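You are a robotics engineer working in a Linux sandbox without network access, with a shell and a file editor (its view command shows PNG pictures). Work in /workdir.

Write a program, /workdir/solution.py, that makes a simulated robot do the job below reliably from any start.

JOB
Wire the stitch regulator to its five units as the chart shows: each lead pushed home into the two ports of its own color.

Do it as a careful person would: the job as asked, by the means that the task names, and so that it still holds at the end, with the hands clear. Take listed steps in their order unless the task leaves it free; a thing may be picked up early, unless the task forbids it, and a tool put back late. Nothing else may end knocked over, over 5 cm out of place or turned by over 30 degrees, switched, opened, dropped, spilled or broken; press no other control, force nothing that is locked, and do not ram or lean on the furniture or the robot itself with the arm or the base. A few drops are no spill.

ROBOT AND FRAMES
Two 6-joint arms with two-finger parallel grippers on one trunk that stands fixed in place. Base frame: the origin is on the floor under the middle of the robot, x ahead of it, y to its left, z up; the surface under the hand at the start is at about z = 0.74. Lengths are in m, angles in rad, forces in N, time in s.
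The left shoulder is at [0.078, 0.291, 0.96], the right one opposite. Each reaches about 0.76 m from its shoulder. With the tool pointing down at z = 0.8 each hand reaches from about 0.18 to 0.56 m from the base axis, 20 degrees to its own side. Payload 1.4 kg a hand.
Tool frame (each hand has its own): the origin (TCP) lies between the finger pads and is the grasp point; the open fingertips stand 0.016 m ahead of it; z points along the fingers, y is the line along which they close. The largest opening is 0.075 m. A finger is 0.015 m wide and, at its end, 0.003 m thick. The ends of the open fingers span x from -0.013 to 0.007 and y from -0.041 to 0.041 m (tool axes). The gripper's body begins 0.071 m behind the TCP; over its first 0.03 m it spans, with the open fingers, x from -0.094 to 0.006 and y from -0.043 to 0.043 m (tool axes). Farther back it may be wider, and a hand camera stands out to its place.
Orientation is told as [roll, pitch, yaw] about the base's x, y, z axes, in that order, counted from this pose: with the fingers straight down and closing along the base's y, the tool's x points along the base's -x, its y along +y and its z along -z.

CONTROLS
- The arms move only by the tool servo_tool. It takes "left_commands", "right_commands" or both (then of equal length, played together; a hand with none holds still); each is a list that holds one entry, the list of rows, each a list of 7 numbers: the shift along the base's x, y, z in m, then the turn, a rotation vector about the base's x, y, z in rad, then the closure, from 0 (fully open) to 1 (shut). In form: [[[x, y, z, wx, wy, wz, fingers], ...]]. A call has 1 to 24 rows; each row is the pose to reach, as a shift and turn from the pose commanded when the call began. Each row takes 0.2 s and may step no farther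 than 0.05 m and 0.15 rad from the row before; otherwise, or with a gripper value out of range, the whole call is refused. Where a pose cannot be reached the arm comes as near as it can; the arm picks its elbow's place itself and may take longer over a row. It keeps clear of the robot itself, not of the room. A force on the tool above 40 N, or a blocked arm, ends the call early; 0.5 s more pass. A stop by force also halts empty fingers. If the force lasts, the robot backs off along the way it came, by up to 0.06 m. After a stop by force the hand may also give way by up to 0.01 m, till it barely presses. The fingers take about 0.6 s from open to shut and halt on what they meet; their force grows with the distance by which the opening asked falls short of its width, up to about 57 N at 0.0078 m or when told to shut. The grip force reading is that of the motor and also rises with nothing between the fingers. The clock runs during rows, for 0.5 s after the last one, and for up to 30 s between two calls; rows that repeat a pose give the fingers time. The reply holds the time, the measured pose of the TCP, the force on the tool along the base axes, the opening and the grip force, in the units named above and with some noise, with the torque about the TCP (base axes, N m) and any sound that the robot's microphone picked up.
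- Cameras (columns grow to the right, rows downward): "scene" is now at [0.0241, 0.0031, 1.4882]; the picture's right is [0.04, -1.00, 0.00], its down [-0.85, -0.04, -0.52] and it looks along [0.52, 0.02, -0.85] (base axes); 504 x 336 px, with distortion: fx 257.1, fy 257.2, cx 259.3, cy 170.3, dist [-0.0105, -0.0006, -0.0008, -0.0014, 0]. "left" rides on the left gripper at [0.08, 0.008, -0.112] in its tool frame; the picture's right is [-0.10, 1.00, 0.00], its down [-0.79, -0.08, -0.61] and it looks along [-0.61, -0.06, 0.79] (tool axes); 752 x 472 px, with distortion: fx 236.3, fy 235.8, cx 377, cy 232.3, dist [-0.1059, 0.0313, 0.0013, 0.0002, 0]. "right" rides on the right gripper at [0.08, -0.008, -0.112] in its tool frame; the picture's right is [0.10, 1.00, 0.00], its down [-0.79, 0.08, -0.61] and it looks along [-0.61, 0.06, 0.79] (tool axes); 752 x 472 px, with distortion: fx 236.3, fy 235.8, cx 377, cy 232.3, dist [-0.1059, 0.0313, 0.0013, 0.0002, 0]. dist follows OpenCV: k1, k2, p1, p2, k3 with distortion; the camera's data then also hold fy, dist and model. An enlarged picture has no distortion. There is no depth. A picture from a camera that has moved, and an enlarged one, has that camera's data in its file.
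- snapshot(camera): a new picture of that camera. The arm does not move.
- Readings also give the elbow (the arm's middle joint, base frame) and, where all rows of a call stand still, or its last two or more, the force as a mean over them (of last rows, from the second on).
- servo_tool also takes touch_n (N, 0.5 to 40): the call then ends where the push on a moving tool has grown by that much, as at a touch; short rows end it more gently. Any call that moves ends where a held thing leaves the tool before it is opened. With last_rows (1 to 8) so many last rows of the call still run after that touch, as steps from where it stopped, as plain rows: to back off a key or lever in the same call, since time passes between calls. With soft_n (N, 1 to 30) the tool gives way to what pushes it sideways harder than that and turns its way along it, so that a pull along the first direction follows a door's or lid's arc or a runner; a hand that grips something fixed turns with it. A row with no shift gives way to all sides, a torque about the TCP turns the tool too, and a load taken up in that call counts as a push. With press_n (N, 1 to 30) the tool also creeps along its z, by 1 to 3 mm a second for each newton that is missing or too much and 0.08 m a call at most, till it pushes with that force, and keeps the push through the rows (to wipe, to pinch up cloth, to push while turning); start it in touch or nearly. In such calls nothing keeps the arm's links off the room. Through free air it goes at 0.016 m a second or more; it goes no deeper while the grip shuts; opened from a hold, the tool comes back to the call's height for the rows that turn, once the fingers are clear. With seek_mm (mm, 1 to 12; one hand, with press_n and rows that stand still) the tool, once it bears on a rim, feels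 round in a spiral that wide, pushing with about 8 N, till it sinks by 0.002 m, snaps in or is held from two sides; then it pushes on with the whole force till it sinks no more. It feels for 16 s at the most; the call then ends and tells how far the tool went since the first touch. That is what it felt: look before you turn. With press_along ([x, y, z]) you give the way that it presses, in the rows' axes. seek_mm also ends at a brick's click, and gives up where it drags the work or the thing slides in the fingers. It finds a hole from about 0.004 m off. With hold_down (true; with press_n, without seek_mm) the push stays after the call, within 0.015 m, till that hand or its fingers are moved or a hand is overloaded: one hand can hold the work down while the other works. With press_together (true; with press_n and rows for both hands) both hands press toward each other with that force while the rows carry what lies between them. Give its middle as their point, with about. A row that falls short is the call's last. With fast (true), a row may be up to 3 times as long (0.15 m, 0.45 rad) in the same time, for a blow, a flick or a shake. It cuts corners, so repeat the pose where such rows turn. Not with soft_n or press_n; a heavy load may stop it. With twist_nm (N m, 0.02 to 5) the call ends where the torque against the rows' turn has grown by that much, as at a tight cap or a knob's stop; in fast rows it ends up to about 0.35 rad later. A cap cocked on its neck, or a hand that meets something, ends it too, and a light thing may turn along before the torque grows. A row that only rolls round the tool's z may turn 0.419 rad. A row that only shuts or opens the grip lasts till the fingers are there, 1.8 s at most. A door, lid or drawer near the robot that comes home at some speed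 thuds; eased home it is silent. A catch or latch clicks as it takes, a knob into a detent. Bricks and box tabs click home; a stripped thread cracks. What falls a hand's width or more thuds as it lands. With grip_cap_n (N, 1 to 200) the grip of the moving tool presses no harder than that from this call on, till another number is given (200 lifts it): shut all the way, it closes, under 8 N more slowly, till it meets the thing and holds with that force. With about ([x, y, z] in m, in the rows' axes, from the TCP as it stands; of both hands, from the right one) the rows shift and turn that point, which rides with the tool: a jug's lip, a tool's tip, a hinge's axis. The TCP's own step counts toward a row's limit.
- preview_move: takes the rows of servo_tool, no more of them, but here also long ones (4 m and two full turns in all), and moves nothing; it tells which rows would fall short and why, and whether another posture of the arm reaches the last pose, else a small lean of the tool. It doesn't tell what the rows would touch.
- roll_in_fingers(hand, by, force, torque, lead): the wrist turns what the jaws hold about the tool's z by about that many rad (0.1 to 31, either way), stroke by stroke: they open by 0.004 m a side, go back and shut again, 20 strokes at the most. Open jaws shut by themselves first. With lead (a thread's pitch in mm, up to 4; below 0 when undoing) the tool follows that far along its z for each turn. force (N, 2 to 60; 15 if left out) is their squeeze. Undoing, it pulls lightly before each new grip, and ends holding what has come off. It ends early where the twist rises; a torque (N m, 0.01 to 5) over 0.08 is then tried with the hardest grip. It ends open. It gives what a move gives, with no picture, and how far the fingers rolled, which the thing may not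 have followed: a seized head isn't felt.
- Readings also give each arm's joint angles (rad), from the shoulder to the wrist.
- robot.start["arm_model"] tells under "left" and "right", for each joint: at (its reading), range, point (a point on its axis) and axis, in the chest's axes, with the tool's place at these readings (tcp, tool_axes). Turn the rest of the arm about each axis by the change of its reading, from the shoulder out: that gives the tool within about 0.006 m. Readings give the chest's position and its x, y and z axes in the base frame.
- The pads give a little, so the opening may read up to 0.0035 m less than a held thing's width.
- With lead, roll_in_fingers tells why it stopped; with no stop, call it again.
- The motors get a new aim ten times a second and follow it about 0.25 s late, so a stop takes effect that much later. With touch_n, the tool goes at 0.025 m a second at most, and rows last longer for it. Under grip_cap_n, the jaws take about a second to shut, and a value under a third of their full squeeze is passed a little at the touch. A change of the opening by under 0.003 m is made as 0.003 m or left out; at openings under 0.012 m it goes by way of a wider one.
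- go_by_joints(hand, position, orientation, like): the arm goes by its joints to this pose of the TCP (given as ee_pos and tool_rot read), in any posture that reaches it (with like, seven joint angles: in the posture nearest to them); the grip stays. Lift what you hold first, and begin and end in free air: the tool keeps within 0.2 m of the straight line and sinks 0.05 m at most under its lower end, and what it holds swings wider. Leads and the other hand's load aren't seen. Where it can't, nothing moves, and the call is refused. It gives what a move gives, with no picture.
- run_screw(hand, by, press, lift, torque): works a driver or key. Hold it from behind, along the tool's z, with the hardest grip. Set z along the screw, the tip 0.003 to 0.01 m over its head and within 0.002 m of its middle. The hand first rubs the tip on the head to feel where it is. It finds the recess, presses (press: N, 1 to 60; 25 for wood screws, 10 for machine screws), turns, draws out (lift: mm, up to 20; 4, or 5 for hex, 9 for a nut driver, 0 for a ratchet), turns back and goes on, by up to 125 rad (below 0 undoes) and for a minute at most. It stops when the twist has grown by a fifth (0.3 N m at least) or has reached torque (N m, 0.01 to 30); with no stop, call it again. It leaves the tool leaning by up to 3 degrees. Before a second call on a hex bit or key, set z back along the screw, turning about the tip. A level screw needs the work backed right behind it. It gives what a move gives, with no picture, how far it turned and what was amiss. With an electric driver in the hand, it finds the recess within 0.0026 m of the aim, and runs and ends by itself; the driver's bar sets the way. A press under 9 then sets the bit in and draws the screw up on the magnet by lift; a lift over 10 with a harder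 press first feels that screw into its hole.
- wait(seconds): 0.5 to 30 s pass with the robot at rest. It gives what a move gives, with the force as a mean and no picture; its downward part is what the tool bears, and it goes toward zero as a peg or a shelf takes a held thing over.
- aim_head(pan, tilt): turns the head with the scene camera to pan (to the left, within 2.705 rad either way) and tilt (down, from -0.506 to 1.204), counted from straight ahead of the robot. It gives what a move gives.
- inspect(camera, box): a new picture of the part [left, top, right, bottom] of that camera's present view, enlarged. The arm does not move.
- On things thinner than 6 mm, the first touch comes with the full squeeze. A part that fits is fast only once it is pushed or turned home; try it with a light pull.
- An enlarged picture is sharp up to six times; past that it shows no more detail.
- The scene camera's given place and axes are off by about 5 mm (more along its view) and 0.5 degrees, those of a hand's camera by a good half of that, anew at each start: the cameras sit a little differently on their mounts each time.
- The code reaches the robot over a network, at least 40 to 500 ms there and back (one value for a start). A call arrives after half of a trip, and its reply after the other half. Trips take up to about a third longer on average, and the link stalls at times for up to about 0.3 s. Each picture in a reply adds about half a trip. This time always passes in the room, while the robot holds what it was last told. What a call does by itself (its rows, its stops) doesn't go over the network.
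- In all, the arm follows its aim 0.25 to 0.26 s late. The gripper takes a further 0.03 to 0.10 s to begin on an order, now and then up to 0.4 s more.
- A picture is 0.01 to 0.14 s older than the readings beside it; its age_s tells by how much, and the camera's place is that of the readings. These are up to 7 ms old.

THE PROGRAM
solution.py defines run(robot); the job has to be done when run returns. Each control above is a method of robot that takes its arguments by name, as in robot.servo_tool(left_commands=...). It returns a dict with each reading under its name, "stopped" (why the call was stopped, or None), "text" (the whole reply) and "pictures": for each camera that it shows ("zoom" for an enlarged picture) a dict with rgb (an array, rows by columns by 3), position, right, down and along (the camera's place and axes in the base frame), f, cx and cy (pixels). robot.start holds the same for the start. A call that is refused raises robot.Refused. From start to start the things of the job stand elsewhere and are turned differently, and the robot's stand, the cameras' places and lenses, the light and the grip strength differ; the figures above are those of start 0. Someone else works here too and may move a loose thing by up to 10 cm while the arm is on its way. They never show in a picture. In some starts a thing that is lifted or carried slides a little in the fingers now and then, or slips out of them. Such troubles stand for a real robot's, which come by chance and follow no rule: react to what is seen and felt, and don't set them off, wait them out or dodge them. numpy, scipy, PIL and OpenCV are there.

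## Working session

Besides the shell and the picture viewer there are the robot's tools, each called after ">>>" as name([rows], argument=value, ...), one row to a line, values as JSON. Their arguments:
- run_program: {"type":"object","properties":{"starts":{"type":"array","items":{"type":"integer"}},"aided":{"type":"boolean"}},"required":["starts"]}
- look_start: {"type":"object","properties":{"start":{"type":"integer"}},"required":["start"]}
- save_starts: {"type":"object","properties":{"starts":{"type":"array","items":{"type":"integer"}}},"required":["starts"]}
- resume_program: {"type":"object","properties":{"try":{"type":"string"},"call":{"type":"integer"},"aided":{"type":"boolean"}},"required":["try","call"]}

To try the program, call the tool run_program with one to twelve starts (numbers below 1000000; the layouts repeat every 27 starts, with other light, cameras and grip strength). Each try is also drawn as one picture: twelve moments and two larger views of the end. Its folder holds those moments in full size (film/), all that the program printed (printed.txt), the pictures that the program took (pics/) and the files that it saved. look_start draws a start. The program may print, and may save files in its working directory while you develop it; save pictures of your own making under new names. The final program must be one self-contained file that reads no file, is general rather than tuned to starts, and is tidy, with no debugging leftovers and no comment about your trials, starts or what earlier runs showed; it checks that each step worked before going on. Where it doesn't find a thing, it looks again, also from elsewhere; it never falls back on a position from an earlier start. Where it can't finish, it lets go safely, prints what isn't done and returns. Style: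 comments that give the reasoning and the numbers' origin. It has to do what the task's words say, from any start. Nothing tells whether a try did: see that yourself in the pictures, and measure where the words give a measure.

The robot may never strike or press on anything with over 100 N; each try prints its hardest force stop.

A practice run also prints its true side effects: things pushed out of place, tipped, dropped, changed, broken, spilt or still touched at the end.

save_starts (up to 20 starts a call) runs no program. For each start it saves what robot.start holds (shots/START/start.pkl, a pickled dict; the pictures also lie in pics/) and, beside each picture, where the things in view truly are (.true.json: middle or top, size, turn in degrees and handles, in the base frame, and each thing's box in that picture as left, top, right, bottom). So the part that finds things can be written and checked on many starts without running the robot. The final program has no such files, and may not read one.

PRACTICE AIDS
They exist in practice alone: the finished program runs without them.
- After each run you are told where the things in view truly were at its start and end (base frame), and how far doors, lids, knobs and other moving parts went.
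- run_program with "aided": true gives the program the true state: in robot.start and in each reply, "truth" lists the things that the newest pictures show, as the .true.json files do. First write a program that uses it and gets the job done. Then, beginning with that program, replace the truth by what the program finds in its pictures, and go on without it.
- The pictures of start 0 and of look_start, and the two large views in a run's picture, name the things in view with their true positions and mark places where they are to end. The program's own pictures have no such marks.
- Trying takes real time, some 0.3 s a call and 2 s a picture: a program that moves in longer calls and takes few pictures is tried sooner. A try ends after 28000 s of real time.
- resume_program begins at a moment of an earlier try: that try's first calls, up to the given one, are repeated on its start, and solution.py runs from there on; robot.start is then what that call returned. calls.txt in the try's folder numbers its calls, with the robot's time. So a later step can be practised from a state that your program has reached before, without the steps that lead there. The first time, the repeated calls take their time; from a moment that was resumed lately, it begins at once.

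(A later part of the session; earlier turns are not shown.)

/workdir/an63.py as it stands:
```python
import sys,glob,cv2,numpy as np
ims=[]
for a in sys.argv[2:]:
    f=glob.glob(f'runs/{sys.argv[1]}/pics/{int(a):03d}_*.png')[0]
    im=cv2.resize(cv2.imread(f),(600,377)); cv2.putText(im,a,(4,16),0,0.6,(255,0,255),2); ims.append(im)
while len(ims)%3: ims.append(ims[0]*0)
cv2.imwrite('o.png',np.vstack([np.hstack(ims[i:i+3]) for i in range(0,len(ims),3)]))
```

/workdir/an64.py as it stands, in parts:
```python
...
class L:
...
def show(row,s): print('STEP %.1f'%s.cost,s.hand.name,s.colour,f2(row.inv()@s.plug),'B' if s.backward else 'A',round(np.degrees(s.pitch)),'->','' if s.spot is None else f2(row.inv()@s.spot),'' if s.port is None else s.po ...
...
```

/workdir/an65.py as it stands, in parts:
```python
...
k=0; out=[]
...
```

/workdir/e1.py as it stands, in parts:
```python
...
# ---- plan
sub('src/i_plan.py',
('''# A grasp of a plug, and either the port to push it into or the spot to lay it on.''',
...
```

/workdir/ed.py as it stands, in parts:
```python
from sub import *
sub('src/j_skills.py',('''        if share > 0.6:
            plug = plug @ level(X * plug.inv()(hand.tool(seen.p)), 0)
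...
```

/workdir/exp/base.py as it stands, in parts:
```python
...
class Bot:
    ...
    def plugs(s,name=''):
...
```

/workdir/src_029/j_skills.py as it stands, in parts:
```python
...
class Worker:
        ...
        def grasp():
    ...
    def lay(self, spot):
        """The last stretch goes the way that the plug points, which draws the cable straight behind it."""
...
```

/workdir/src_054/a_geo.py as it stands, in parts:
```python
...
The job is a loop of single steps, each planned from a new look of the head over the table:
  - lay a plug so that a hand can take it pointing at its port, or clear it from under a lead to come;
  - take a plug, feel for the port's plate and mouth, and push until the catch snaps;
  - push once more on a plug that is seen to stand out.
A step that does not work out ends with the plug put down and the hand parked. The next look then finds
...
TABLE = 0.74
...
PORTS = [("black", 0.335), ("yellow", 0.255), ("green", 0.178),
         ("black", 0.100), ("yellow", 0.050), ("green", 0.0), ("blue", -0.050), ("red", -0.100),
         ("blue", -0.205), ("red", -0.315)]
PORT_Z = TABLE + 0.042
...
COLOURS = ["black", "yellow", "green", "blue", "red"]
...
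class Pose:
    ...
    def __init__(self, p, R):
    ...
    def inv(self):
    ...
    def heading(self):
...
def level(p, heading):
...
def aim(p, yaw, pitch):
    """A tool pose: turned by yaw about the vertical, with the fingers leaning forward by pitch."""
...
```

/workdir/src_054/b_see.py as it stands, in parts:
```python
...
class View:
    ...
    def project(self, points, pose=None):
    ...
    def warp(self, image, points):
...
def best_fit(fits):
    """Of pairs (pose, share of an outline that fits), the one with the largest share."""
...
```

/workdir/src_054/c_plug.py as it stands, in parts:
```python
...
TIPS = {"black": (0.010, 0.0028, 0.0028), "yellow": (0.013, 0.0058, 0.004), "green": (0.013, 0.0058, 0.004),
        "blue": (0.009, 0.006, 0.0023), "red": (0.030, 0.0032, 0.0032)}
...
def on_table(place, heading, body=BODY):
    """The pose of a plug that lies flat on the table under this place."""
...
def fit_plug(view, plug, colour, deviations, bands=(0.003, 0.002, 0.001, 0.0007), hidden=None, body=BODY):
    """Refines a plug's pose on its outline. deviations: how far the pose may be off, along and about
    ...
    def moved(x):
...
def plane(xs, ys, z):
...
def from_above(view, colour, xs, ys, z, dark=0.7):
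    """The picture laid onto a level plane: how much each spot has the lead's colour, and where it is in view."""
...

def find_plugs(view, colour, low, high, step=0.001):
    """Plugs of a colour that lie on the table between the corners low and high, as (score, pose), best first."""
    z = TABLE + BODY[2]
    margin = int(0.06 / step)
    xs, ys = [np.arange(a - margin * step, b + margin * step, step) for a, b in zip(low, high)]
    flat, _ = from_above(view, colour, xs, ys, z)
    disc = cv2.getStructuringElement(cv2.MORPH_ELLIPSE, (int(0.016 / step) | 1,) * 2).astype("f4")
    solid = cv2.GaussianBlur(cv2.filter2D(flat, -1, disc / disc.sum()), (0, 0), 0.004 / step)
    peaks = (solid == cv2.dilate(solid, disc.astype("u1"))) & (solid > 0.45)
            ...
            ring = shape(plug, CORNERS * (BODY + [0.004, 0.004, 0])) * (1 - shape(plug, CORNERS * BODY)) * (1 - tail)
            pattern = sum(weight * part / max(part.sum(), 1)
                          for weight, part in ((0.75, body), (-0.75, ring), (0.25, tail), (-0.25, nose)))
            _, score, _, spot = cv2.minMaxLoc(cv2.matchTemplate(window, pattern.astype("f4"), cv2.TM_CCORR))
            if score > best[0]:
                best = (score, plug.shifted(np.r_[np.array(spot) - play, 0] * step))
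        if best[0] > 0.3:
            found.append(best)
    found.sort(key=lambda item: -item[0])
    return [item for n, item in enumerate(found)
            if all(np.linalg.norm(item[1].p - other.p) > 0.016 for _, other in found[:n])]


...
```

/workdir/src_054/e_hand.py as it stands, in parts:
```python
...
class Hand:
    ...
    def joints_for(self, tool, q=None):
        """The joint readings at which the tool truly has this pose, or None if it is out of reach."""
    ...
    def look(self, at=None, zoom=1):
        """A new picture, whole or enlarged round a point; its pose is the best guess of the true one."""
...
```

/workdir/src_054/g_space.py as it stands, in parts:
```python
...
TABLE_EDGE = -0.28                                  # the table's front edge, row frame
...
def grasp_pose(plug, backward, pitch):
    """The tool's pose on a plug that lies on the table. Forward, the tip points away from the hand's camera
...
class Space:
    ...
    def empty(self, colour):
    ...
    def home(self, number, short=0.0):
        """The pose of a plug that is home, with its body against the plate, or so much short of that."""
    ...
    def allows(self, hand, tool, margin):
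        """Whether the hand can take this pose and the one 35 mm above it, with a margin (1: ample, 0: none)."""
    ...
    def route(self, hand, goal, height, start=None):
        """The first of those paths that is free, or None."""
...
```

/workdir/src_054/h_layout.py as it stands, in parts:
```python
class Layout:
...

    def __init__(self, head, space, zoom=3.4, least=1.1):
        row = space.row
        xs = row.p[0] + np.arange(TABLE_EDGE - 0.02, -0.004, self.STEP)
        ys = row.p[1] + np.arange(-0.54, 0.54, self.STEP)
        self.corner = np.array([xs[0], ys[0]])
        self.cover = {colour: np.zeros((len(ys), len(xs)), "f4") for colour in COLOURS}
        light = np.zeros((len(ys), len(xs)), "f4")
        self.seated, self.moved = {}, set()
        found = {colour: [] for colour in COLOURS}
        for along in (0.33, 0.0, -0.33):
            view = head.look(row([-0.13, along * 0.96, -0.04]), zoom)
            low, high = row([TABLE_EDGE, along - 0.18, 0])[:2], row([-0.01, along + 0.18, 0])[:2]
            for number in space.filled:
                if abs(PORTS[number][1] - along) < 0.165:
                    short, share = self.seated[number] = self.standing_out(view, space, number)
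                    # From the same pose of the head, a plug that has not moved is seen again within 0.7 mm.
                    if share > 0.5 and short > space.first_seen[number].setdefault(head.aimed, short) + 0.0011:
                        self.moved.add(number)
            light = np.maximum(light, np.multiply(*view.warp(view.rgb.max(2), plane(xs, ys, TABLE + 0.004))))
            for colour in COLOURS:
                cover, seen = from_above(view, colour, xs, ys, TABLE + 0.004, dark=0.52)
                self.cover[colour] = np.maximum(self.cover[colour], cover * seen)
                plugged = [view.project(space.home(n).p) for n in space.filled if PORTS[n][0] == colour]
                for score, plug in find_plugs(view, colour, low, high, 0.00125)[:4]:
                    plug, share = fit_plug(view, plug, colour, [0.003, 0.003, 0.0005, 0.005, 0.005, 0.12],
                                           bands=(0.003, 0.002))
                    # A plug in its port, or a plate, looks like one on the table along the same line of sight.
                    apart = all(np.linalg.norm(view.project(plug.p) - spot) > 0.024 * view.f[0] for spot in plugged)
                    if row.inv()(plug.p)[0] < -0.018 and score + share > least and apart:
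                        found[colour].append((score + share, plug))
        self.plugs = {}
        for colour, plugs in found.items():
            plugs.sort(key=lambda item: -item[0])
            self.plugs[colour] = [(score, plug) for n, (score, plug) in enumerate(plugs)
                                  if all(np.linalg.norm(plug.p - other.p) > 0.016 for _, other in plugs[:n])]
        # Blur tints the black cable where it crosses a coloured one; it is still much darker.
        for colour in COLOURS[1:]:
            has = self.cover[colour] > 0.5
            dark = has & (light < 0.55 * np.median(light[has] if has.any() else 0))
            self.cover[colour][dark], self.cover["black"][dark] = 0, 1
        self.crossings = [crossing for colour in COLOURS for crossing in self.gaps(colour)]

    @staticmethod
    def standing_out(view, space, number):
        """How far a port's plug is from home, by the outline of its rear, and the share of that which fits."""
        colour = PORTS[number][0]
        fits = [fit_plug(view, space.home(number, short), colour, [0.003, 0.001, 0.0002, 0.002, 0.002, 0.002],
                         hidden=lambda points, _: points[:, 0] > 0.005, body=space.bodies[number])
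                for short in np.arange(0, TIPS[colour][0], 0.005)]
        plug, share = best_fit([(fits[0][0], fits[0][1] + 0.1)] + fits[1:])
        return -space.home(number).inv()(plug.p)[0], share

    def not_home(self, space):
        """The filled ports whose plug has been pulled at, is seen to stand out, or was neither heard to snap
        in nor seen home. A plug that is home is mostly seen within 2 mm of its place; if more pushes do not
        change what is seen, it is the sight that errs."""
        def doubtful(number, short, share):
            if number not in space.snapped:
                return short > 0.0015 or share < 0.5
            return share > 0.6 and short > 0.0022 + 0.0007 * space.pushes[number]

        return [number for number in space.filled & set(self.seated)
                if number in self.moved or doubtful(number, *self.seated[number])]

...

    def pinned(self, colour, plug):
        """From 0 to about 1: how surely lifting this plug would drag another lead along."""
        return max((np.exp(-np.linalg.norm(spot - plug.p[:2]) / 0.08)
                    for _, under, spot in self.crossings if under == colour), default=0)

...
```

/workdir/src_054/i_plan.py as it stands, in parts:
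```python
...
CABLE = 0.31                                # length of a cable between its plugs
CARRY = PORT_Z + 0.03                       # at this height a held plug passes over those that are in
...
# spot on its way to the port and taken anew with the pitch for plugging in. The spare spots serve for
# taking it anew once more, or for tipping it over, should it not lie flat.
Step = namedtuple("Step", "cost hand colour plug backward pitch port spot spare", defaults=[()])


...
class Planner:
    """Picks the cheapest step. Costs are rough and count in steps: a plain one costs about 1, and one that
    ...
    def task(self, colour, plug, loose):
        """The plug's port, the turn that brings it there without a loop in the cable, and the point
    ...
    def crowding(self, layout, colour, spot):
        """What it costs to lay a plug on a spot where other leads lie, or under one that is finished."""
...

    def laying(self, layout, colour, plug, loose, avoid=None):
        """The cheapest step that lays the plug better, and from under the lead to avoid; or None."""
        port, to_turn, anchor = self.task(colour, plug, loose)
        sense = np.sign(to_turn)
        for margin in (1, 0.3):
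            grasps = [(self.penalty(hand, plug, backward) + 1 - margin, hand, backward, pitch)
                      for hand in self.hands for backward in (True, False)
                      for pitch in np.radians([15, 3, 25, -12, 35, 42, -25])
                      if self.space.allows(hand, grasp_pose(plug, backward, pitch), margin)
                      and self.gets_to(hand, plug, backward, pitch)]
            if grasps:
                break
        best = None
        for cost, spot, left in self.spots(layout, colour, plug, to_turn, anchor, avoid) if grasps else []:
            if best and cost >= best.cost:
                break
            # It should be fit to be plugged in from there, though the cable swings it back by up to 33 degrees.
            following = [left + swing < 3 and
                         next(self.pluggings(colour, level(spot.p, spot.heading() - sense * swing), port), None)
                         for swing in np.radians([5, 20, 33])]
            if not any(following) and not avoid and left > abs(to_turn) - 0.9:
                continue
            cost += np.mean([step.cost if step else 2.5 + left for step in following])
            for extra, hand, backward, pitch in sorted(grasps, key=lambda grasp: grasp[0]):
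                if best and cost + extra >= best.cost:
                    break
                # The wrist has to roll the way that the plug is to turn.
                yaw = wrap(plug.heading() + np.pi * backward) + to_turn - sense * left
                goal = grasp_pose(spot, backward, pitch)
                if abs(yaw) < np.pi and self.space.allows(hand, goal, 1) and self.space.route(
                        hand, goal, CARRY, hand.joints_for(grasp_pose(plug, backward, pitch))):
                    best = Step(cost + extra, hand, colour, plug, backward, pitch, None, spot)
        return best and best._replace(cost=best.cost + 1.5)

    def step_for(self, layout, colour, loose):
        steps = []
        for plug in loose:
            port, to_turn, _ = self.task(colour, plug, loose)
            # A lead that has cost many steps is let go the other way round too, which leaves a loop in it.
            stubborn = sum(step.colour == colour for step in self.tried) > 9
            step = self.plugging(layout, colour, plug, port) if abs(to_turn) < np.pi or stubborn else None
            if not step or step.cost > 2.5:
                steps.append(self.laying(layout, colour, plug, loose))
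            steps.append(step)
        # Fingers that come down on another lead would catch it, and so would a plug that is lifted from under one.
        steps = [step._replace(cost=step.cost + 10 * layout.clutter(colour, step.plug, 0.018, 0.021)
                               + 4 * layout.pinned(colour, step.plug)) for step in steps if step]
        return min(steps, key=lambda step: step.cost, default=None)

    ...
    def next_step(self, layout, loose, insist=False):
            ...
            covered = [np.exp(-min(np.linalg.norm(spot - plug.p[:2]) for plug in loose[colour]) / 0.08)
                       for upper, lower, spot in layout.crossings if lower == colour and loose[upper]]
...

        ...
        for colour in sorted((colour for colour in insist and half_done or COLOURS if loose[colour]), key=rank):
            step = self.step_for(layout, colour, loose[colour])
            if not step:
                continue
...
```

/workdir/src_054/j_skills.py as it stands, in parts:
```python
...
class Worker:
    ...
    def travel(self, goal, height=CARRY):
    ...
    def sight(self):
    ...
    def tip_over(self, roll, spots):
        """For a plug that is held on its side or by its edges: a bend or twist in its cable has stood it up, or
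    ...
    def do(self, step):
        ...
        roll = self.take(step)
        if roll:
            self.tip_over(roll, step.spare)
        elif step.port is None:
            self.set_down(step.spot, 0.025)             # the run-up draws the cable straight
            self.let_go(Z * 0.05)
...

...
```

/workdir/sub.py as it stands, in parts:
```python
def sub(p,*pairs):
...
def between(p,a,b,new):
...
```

View /workdir/o.png

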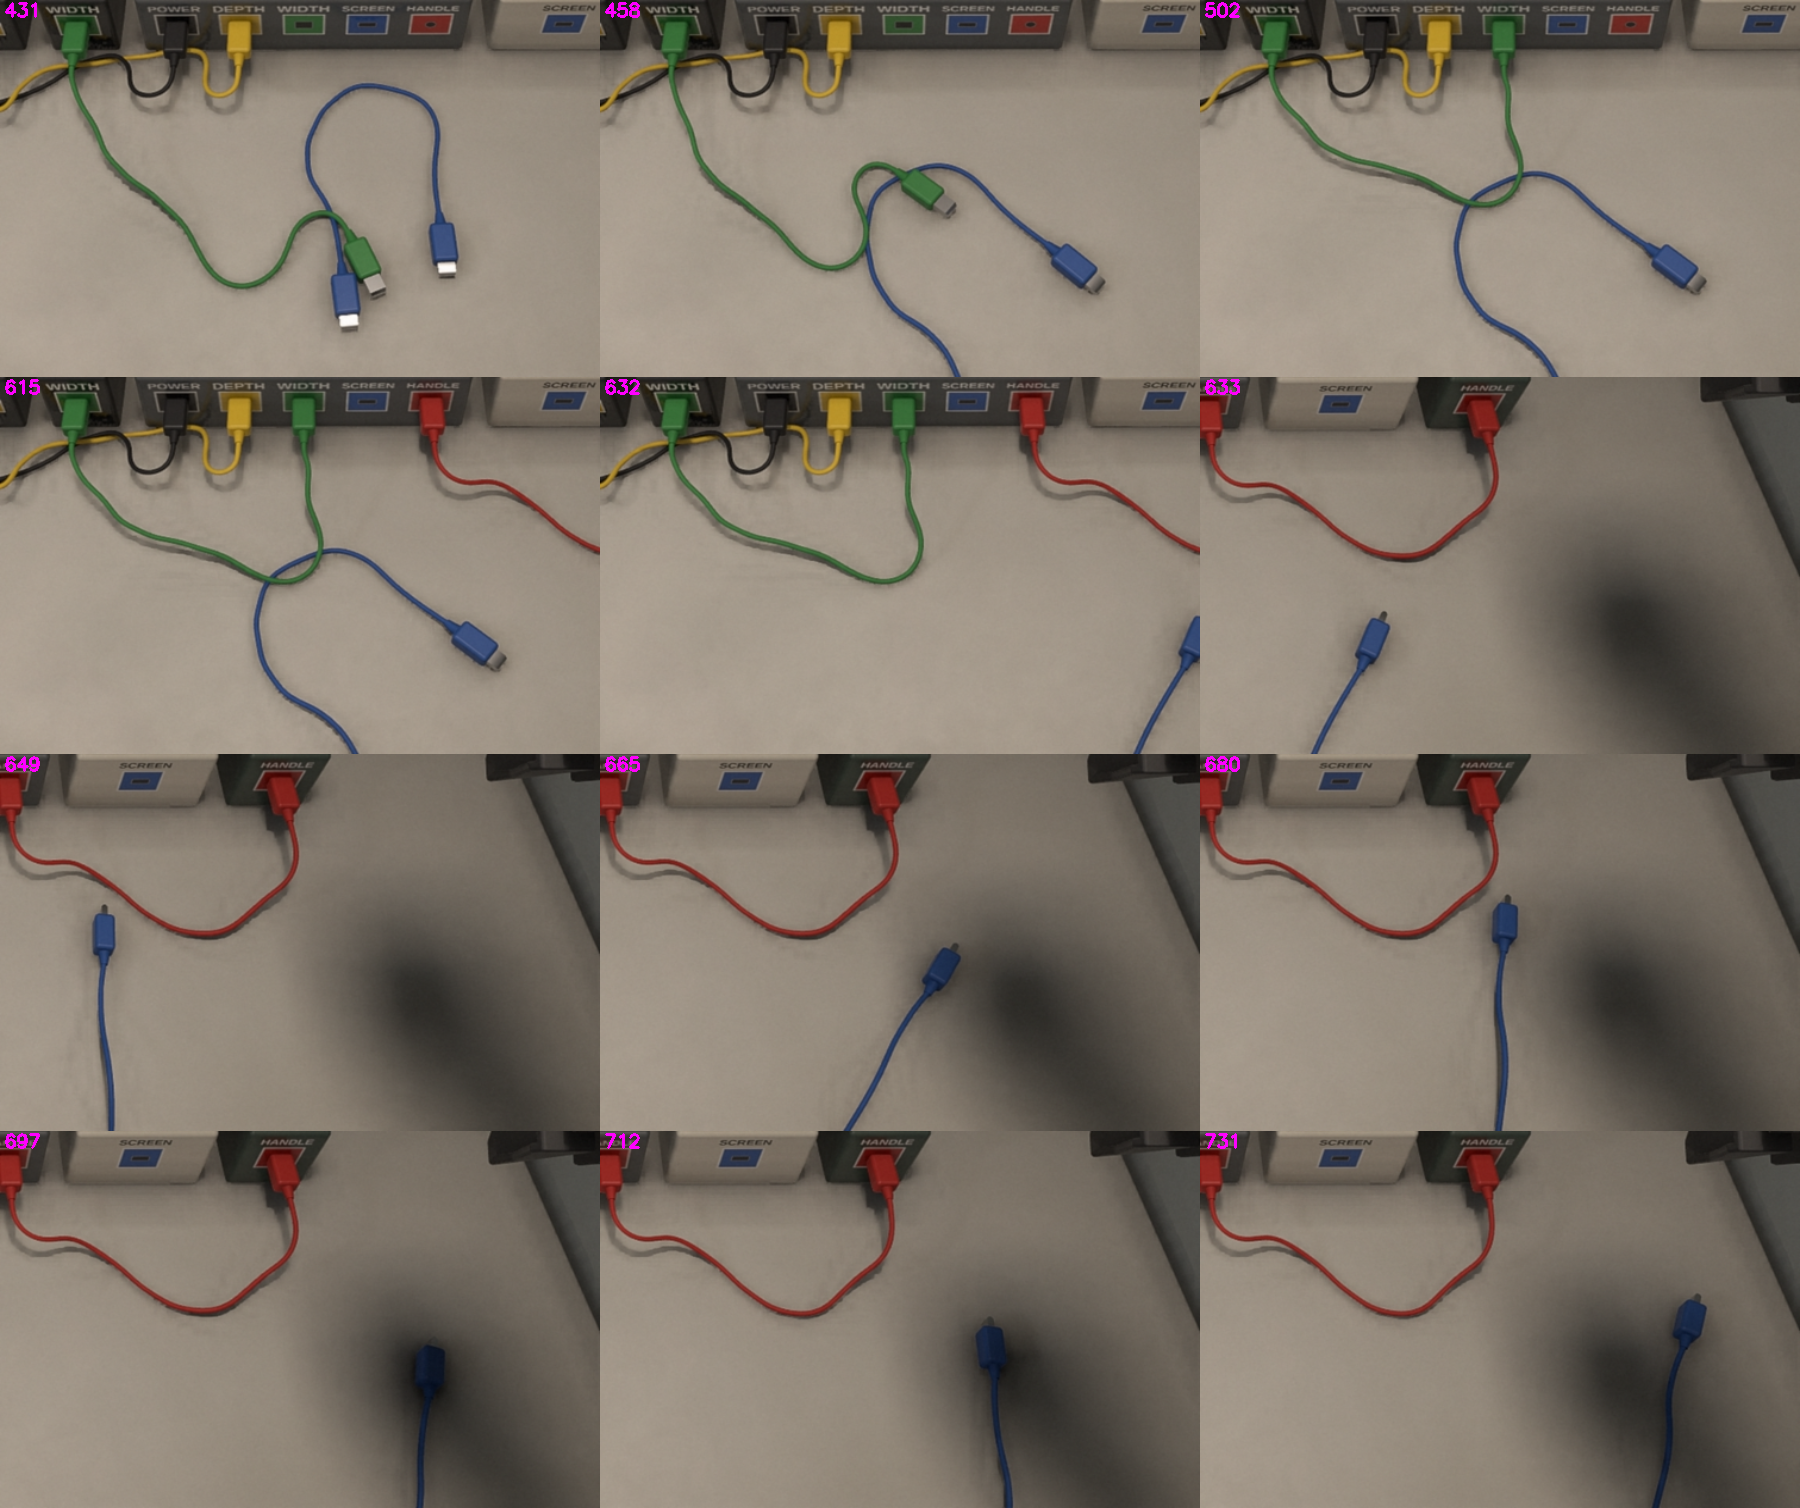

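```bash
cd /workdir && python3 an65.py 056_start1025 505 622; python3 an63.py 056_start1025 $(python3 an65.py 056_start1025 583 619 | head -1 | grep -o '\[[0-9]*\]' | tr -d '[]' | head -9)
```

```text
334:505se 335:508se 336:508in[378H] 337:509in[379H] 338:510in[380H] 339:515go 340:520se 341:522se 342:522in[385] 343:523se 344:523in[387] 345:525se 346:525in[389] 347:527se 348:527in[391] 349:528se 350:528in[393] 351:530se 352:532se 353:532in[396] 354:534se 355:534in[398] 356:536se 357:536in[400] 358:538se 359:540se 360:540in[403] 361:542se 362:543se 363:545se 364:550se 365:550in[409H] 366:552in[410H] 367:553in[411H] 368:559go 369:562se 370:562in[414] 371:564se 372:564in[416] 373:566se 374:566in[418] 375:567se 376:568in[420] 377:569se 378:569in[422] 379:571se 380:573se 381:573in[426] 382:575se 383:576se 384:579se 385:580in[430H] 386:581in[431H] 387:582in[432H] 388:588go 389:593se 390:595se 391:595in[436] 392:597se 393:597in[438] 394:598se 395:598in[440] 396:600se 397:600in[442] 398:602se 399:602in[444] 400:604se 401:606se 402:606in[448] 403:607se 404:607in[450] 405:609se 406:610go 407:611se 408:612se 409:618se 410:619se 411:619in[457H] 412:620in[458H] 413:621in[459H]
403 403
```

View /workdir/o.png

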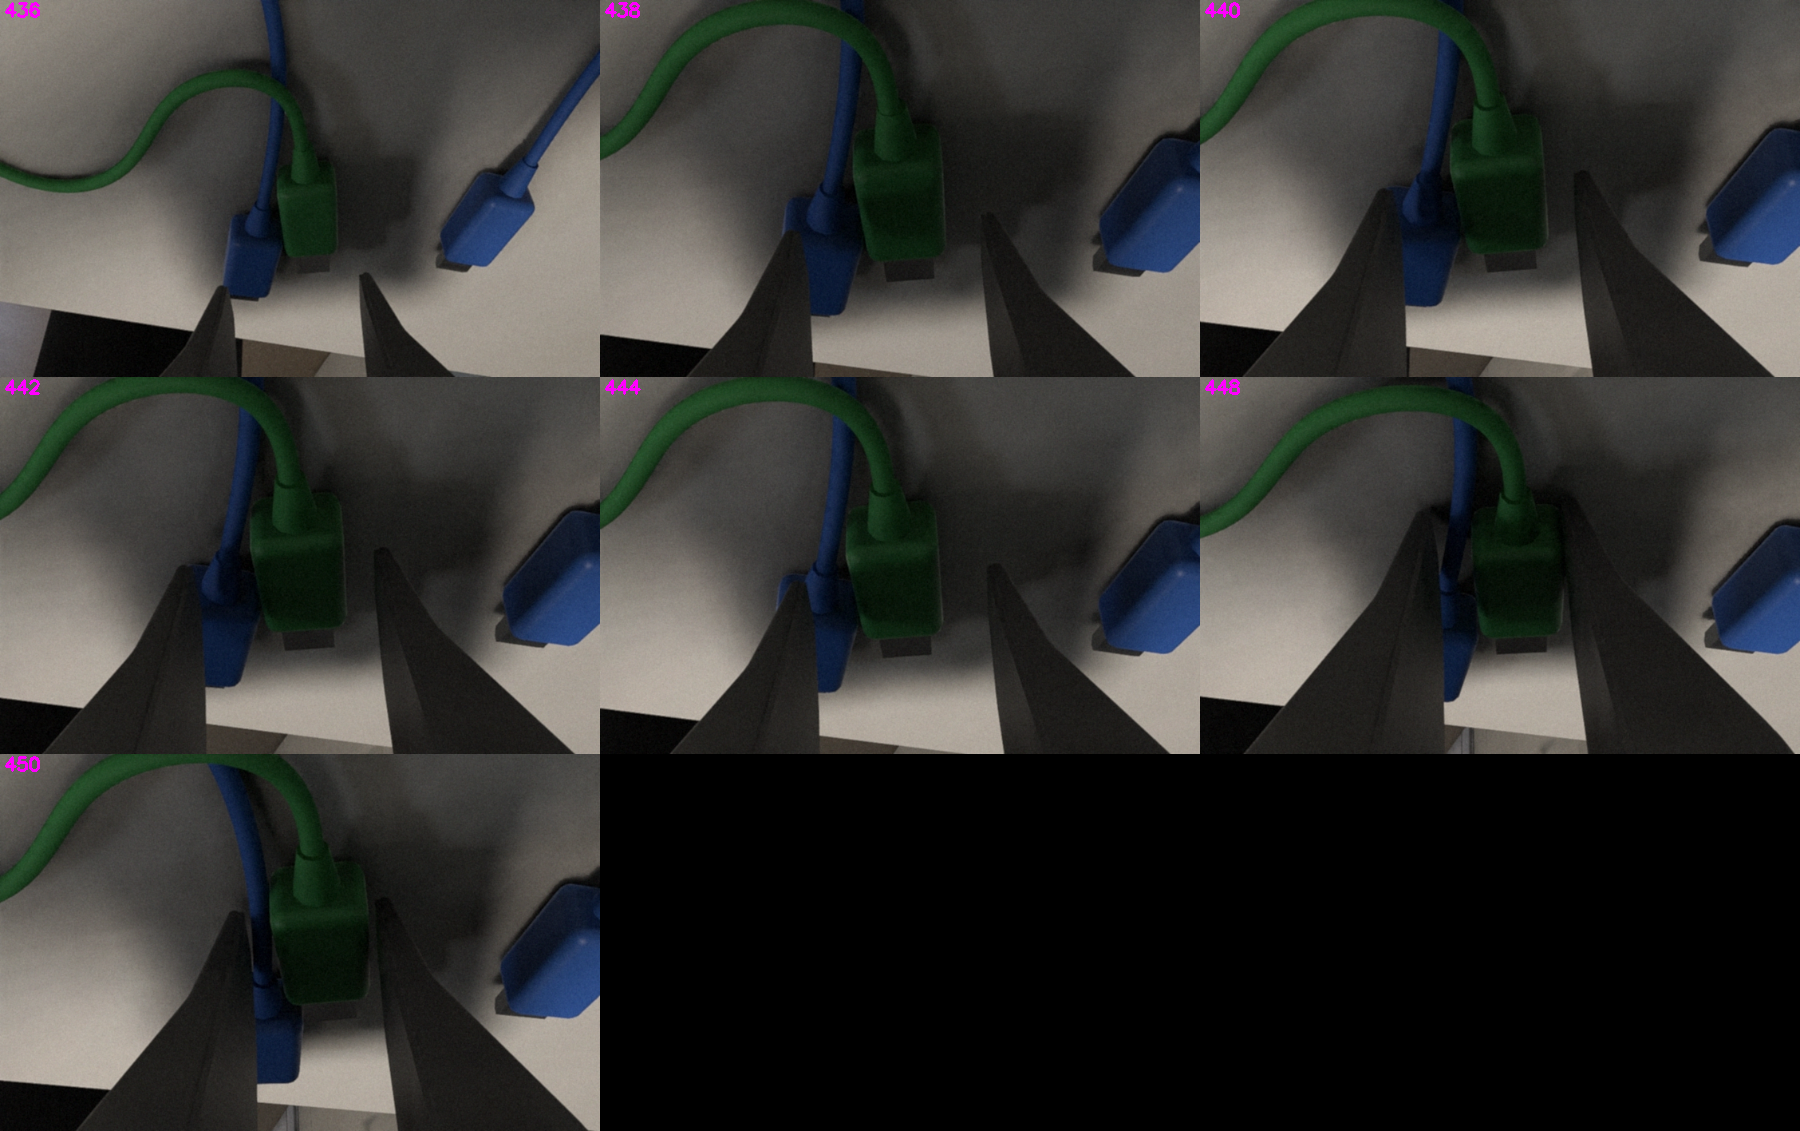

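```bash
cd /workdir && cat > e2.py <<'E'
from sub import *
between('src/h_layout.py','    def __init__(self, head, space, zoom=3.4','        # Blur tints the black cable',
'''    def __init__(self, head, space, zoom=3.4, least=1.1):
        row = space.row
        xs = row.p[0] + np.arange(TABLE_EDGE, -0.004, self.STEP)
        ys = row.p[1] + np.arange(-0.54, 0.54, self.STEP)
        self.corner = np.array([xs[0], ys[0]])
        self.cover = {colour: np.zeros((len(ys), len(xs)), "f4") for colour in COLOURS}
        self.plugs = {colour: [] for colour in COLOURS}
        self.seated, self.moved = {}, set()
        light = np.zeros((len(ys), len(xs)), "f4")
        # Three pictures show the ports and most of the table. If a plug is missing, three more show its edge.
        for of_edge in (False, True):
            for along in (0.33, 0.0, -0.33):
                view = head.look(row([TABLE_EDGE + 0.05 if of_edge else -0.13, along * 0.96, -0.04]), zoom)
                light = np.maximum(light, np.multiply(*view.warp(view.rgb.max(2), plane(xs, ys, TABLE + 0.004))))
                for colour in COLOURS:
                    cover, seen = from_above(view, colour, xs, ys, TABLE + 0.004, dark=0.52)
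                    self.cover[colour] = np.maximum(self.cover[colour], cover * seen)
                    self.add_plugs(view, space, colour, along, least)
                for number in () if of_edge else space.filled:
                    if abs(PORTS[number][1] - along) < 0.165:
                        self.check_port(view, space, number, head.aimed)
            if all(len(self.plugs[colour]) >= len(space.empty(colour)) for colour in COLOURS):
                break
''')
between('src/h_layout.py','    @staticmethod\n    def standing_out','    def not_home',
'''    def add_plugs(self, view, space, colour, along, least):
        """Adds the loose plugs that a picture shows round this place along the row, each plug once."""
        row, found = space.row, self.plugs[colour]
        low, high = row([TABLE_EDGE, along - 0.18, 0])[:2], row([-0.01, along + 0.18, 0])[:2]
        plugged = [view.project(space.home(n).p) for n in space.filled if PORTS[n][0] == colour]
        for score, plug in find_plugs(view, colour, low, high, 0.00125)[:4]:
            plug, share = fit_plug(view, plug, colour, [0.003, 0.003, 0.0005, 0.005, 0.005, 0.12], bands=(0.003, 0.002))
            # A plug in its port, or a plate, looks like one on the table along the same line of sight.
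            apart = all(np.linalg.norm(view.project(plug.p) - spot) > 0.024 * view.f[0] for spot in plugged)
            if row.inv()(plug.p)[0] < -0.018 and score + share > least and apart:
                found.append((score + share, plug))
        self.plugs[colour] = distinct(found)

    def check_port(self, view, space, number, head_pose):
        """Notes how far a port's plug is from home, by the outline of its rear, and the share of that which fits."""
        colour = PORTS[number][0]
        fits = [fit_plug(view, space.home(number, short), colour, [0.003, 0.001, 0.0002, 0.002, 0.002, 0.002],
                         hidden=lambda points, _: points[:, 0] > 0.005, body=space.bodies[number])
                for short in np.arange(0, TIPS[colour][0], 0.005)]
        plug, share = best_fit([(fits[0][0], fits[0][1] + 0.1)] + fits[1:])
        short = -space.home(number).inv()(plug.p)[0]
        self.seated[number] = short, share
        # From the same pose of the head, a plug that has not moved is seen again within 0.7 mm.
        if share > 0.5 and short > space.first_seen[number].setdefault(head_pose, short) + 0.0011:
            self.moved.add(number)

''')
sub('src/h_layout.py',
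("xs = row.p[0] + np.arange(TABLE_EDGE, -0.004","xs = row.p[0] + np.arange(TABLE_EDGE - 0.02, -0.004"),
("""    def pinned(self, colour, plug):
""","""    def at_edge(self, colour):
        \"\"\"Whether a lead comes within 30 mm of the table's edge. The maps begin 20 mm before that.\"\"\"
        return self.cover[colour][:, int(0.025 / self.STEP):int(0.05 / self.STEP)].max() > 0.5

    def pinned(self, colour, plug):
"""))
sub('src/c_plug.py',
("""    found.sort(key=lambda item: -item[0])
    return [item for n, item in enumerate(found)
            if all(np.linalg.norm(item[1].p - other.p) > 0.016 for _, other in found[:n])]
""","""    return distinct(found)
"""),
("""def find_plugs(view""","""def distinct(found):
    \"\"\"Pairs (score, pose), best first, less those that are the same plug as a better one.\"\"\"
    found = sorted(found, key=lambda item: -item[0])
    return [(score, plug) for n, (score, plug) in enumerate(found)
            if all(np.linalg.norm(plug.p - other.p) > 0.016 for _, other in found[:n])]


def find_plugs(view"""))
sub('src/i_plan.py',
("""# taking it anew once more, or for tipping it over, should it not lie flat.
Step = namedtuple("Step", "cost hand colour plug backward pitch port spot spare", defaults=[()])
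""","""# taking it anew once more, or for tipping it over, should it not lie flat. With a high pose, the tool goes
# by way of that to the spot.
Step = namedtuple("Step", "cost hand colour plug backward pitch port spot spare high", defaults=[(), None])
"""),
("""    def laying(self, layout, colour, plug, loose, avoid=None):
        \"\"\"The cheapest step that lays the plug better, and from under the lead to avoid; or None.\"\"\"
        port, to_turn, anchor = self.task(colour, plug, loose)
        sense = np.sign(to_turn)
        for margin in (1, 0.3):
""","""    def grasps(self, plug):
        \"\"\"The ways to take a plug that is only to be moved, as (cost, hand, backward, pitch), cheapest first.\"\"\"
        for margin in (1, 0.3):
"""),
("""            if grasps:
                break
        best = None
""","""            if grasps:
                break
        return sorted(grasps, key=lambda grasp: grasp[0])

    def laying(self, layout, colour, plug, loose, avoid=None):
        \"\"\"The cheapest step that lays the plug better, and from under the lead to avoid; or None.\"\"\"
        port, to_turn, anchor = self.task(colour, plug, loose)
        sense, grasps, best = np.sign(to_turn), self.grasps(plug), None
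"""),
("in sorted(grasps, key=lambda grasp: grasp[0]):\n                if best and","in grasps:\n                if best and"),
("""    def step_for(self, layout, colour, loose):
""","""    def gathering(self, layout, colour, loose):
        \"\"\"For a loose lead with one plug at or over the table's edge, the step that fetches it in; else None.
        The other plug is lifted by the lead's length, so that this one lands under it, and is then laid a
        nearly taut cable away along the row.\"\"\"
        row = self.space.row
        inner = [plug for plug in loose if row.inv()(plug.p)[0] > TABLE_EDGE + 0.025]
        if len(self.space.empty(colour)) < 2 or len(inner) != 1 or not layout.at_edge(colour):
            return None
        plug, lays = inner[0], []
        for middle, side in itertools.product(np.arange(-0.25, 0.3, 0.05), (1, -1)):
            landing, spot = [on_table(row([-0.15, middle + 0.13 * way, 0]), row.heading() + 1.3 * way)
                             for way in (-side, side)]
            cost = sum(self.crowding(layout, colour, place) + 3 * np.linalg.norm(place.p - plug.p)
                       for place in (landing, spot))
            lays.append((cost, aim(landing.p + Z * (CABLE + 0.025), 0, np.radians(40)), spot))
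        lays.sort(key=lambda lay: lay[0])
        for (cost, high, spot), (_, hand, backward, pitch) in itertools.product(lays, self.grasps(plug)):
            legs = (grasp_pose(plug, backward, pitch), high), (high, grasp_pose(spot, backward, pitch))
            if all(self.space.allows(hand, b, 1) and self.space.route(hand, b, CARRY, hand.joints_for(a))
                   for a, b in legs):
                return Step(cost, hand, colour, plug, backward, pitch, None, spot, high=high)
        return None

    def step_for(self, layout, colour, loose):
"""),
("            step = self.step_for(layout, colour, loose[colour])\n","            step = self.gathering(layout, colour, loose[colour]) or self.step_for(layout, colour, loose[colour])\n"))
sub('src/j_skills.py',
("""        if roll:
            self.tip_over(roll, step.spare)
        elif step.port is None:
""","""        if roll and not step.high:
            self.tip_over(roll, step.spare)
        elif step.port is None:
            if step.high:
                self.travel(step.high)
"""))
sub('src/a_geo.py',
("""  - lay a plug so that a hand can take it pointing at its port, or clear it from under a lead to come;
""","""  - lay a plug so that a hand can take it pointing at its port, or clear it from under a lead to come;
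  - fetch a lead back from the table's edge;
"""))
E
python3 e2.py && cat > an68.py <<'E'
import sys; sys.argv=['x']
exec(open('an64.py').read().split("if __name__")[0])
L.at_edge=lambda s,c: True
for rx,ry in ((0.495,0),(0.545,0.05),(0.495,0.1),(0.545,-0.05)):
    row=level([rx,ry,PORT_Z],0); space=Space(row); pl=Planner(hands,space)
    for x,y,h in ((-0.16,-0.22,-20),(-0.15,-0.12,225),(-0.17,-0.42,-20),(-0.1,0.0,0),(-0.12,0.3,20),(-0.2,0.1,180)):
        plug=on_table(row([x,y,0]),np.radians(h)); t=time.time()
        s=pl.gathering(L(),'blue',[plug])
        if s: print('%.1fs'%(time.time()-t),(row.inv()(s.high.p)*1e3).round(),end=' '); show(row,s)
        else: print('%.1fs'%(time.time()-t),None,rx,ry,x,y,h)
E
python3 an68.py
```

```text
0.7s [-150. -330.  300.] STEP 0.8 right blue (-160,-220 340) A 15 -> (-150,-70 74)  route True
1.7s [-150. -120.  300.] STEP 0.8 right blue (-150,-120 225) B -12 -> (-150,-380 286)  route True
0.4s [-150. -380.  300.] STEP 1.0 right blue (-170,-420 340) A 15 -> (-150,-120 74)  route True
0.7s [-150. -130.  300.] STEP 0.8 right blue (-100,0 0) A 15 -> (-150,130 74)  route True
0.4s [-150.  120.  300.] STEP 0.8 left blue (-120,300 20) A 15 -> (-150,380 74)  route True
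0.9s [-150.   20.  300.] STEP 0.8 left blue (-200,100 180) B 3 -> (-150,280 74)  route True
0.6s [-150. -330.  300.] STEP 0.8 right blue (-160,-220 340) A 15 -> (-150,-70 74)  route True
2.1s [-150. -120.  300.] STEP 0.8 right blue (-150,-120 225) B 15 -> (-150,-380 286)  route True
0.5s [-150. -380.  300.] STEP 1.0 right blue (-170,-420 340) A 15 -> (-150,-120 74)  route True
0.7s [-150. -130.  300.] STEP 0.8 right blue (-100,0 0) A 25 -> (-150,130 74)  route True
0.4s [-150.  120.  300.] STEP 0.8 left blue (-120,300 20) A 15 -> (-150,380 74)  route True
0.7s [-150.  -30.  300.] STEP 0.8 left blue (-200,100 180) B 15 -> (-150,230 74)  route True
0.9s [-150. -330.  300.] STEP 0.8 right blue (-160,-220 340) A 15 -> (-150,-70 74)  route True
1.6s [-150. -120.  300.] STEP 0.8 right blue (-150,-120 225) B 15 -> (-150,-380 286)  route True
0.4s [-150. -380.  300.] STEP 1.0 right blue (-170,-420 340) A 15 -> (-150,-120 74)  route True
0.7s [-150. -130.  300.] STEP 0.8 right blue (-100,0 0) A 35 -> (-150,130 74)  route True
0.4s [-150.  120.  300.] STEP 0.8 left blue (-120,300 20) A 15 -> (-150,380 74)  route True
0.7s [-150.  -30.  300.] STEP 0.8 left blue (-200,100 180) B 3 -> (-150,230 74)  route True
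0.5s [-150. -330.  300.] STEP 0.8 right blue (-160,-220 340) A 15 -> (-150,-70 74)  route True
1.5s [-150.  -70.  300.] STEP 0.8 right blue (-150,-120 225) B -12 -> (-150,-330 286)  route True
0.4s [-150. -380.  300.] STEP 1.0 right blue (-170,-420 340) A 15 -> (-150,-120 74)  route True
0.6s [-150. -130.  300.] STEP 0.8 right blue (-100,0 0) A 15 -> (-150,130 74)  route True
0.4s [-150.  120.  300.] STEP 0.8 left blue (-120,300 20) A 15 -> (-150,380 74)  route True
2.6s [-150.   70.  300.] STEP 0.9 left blue (-200,100 180) B 15 -> (-150,330 74)  route True
```

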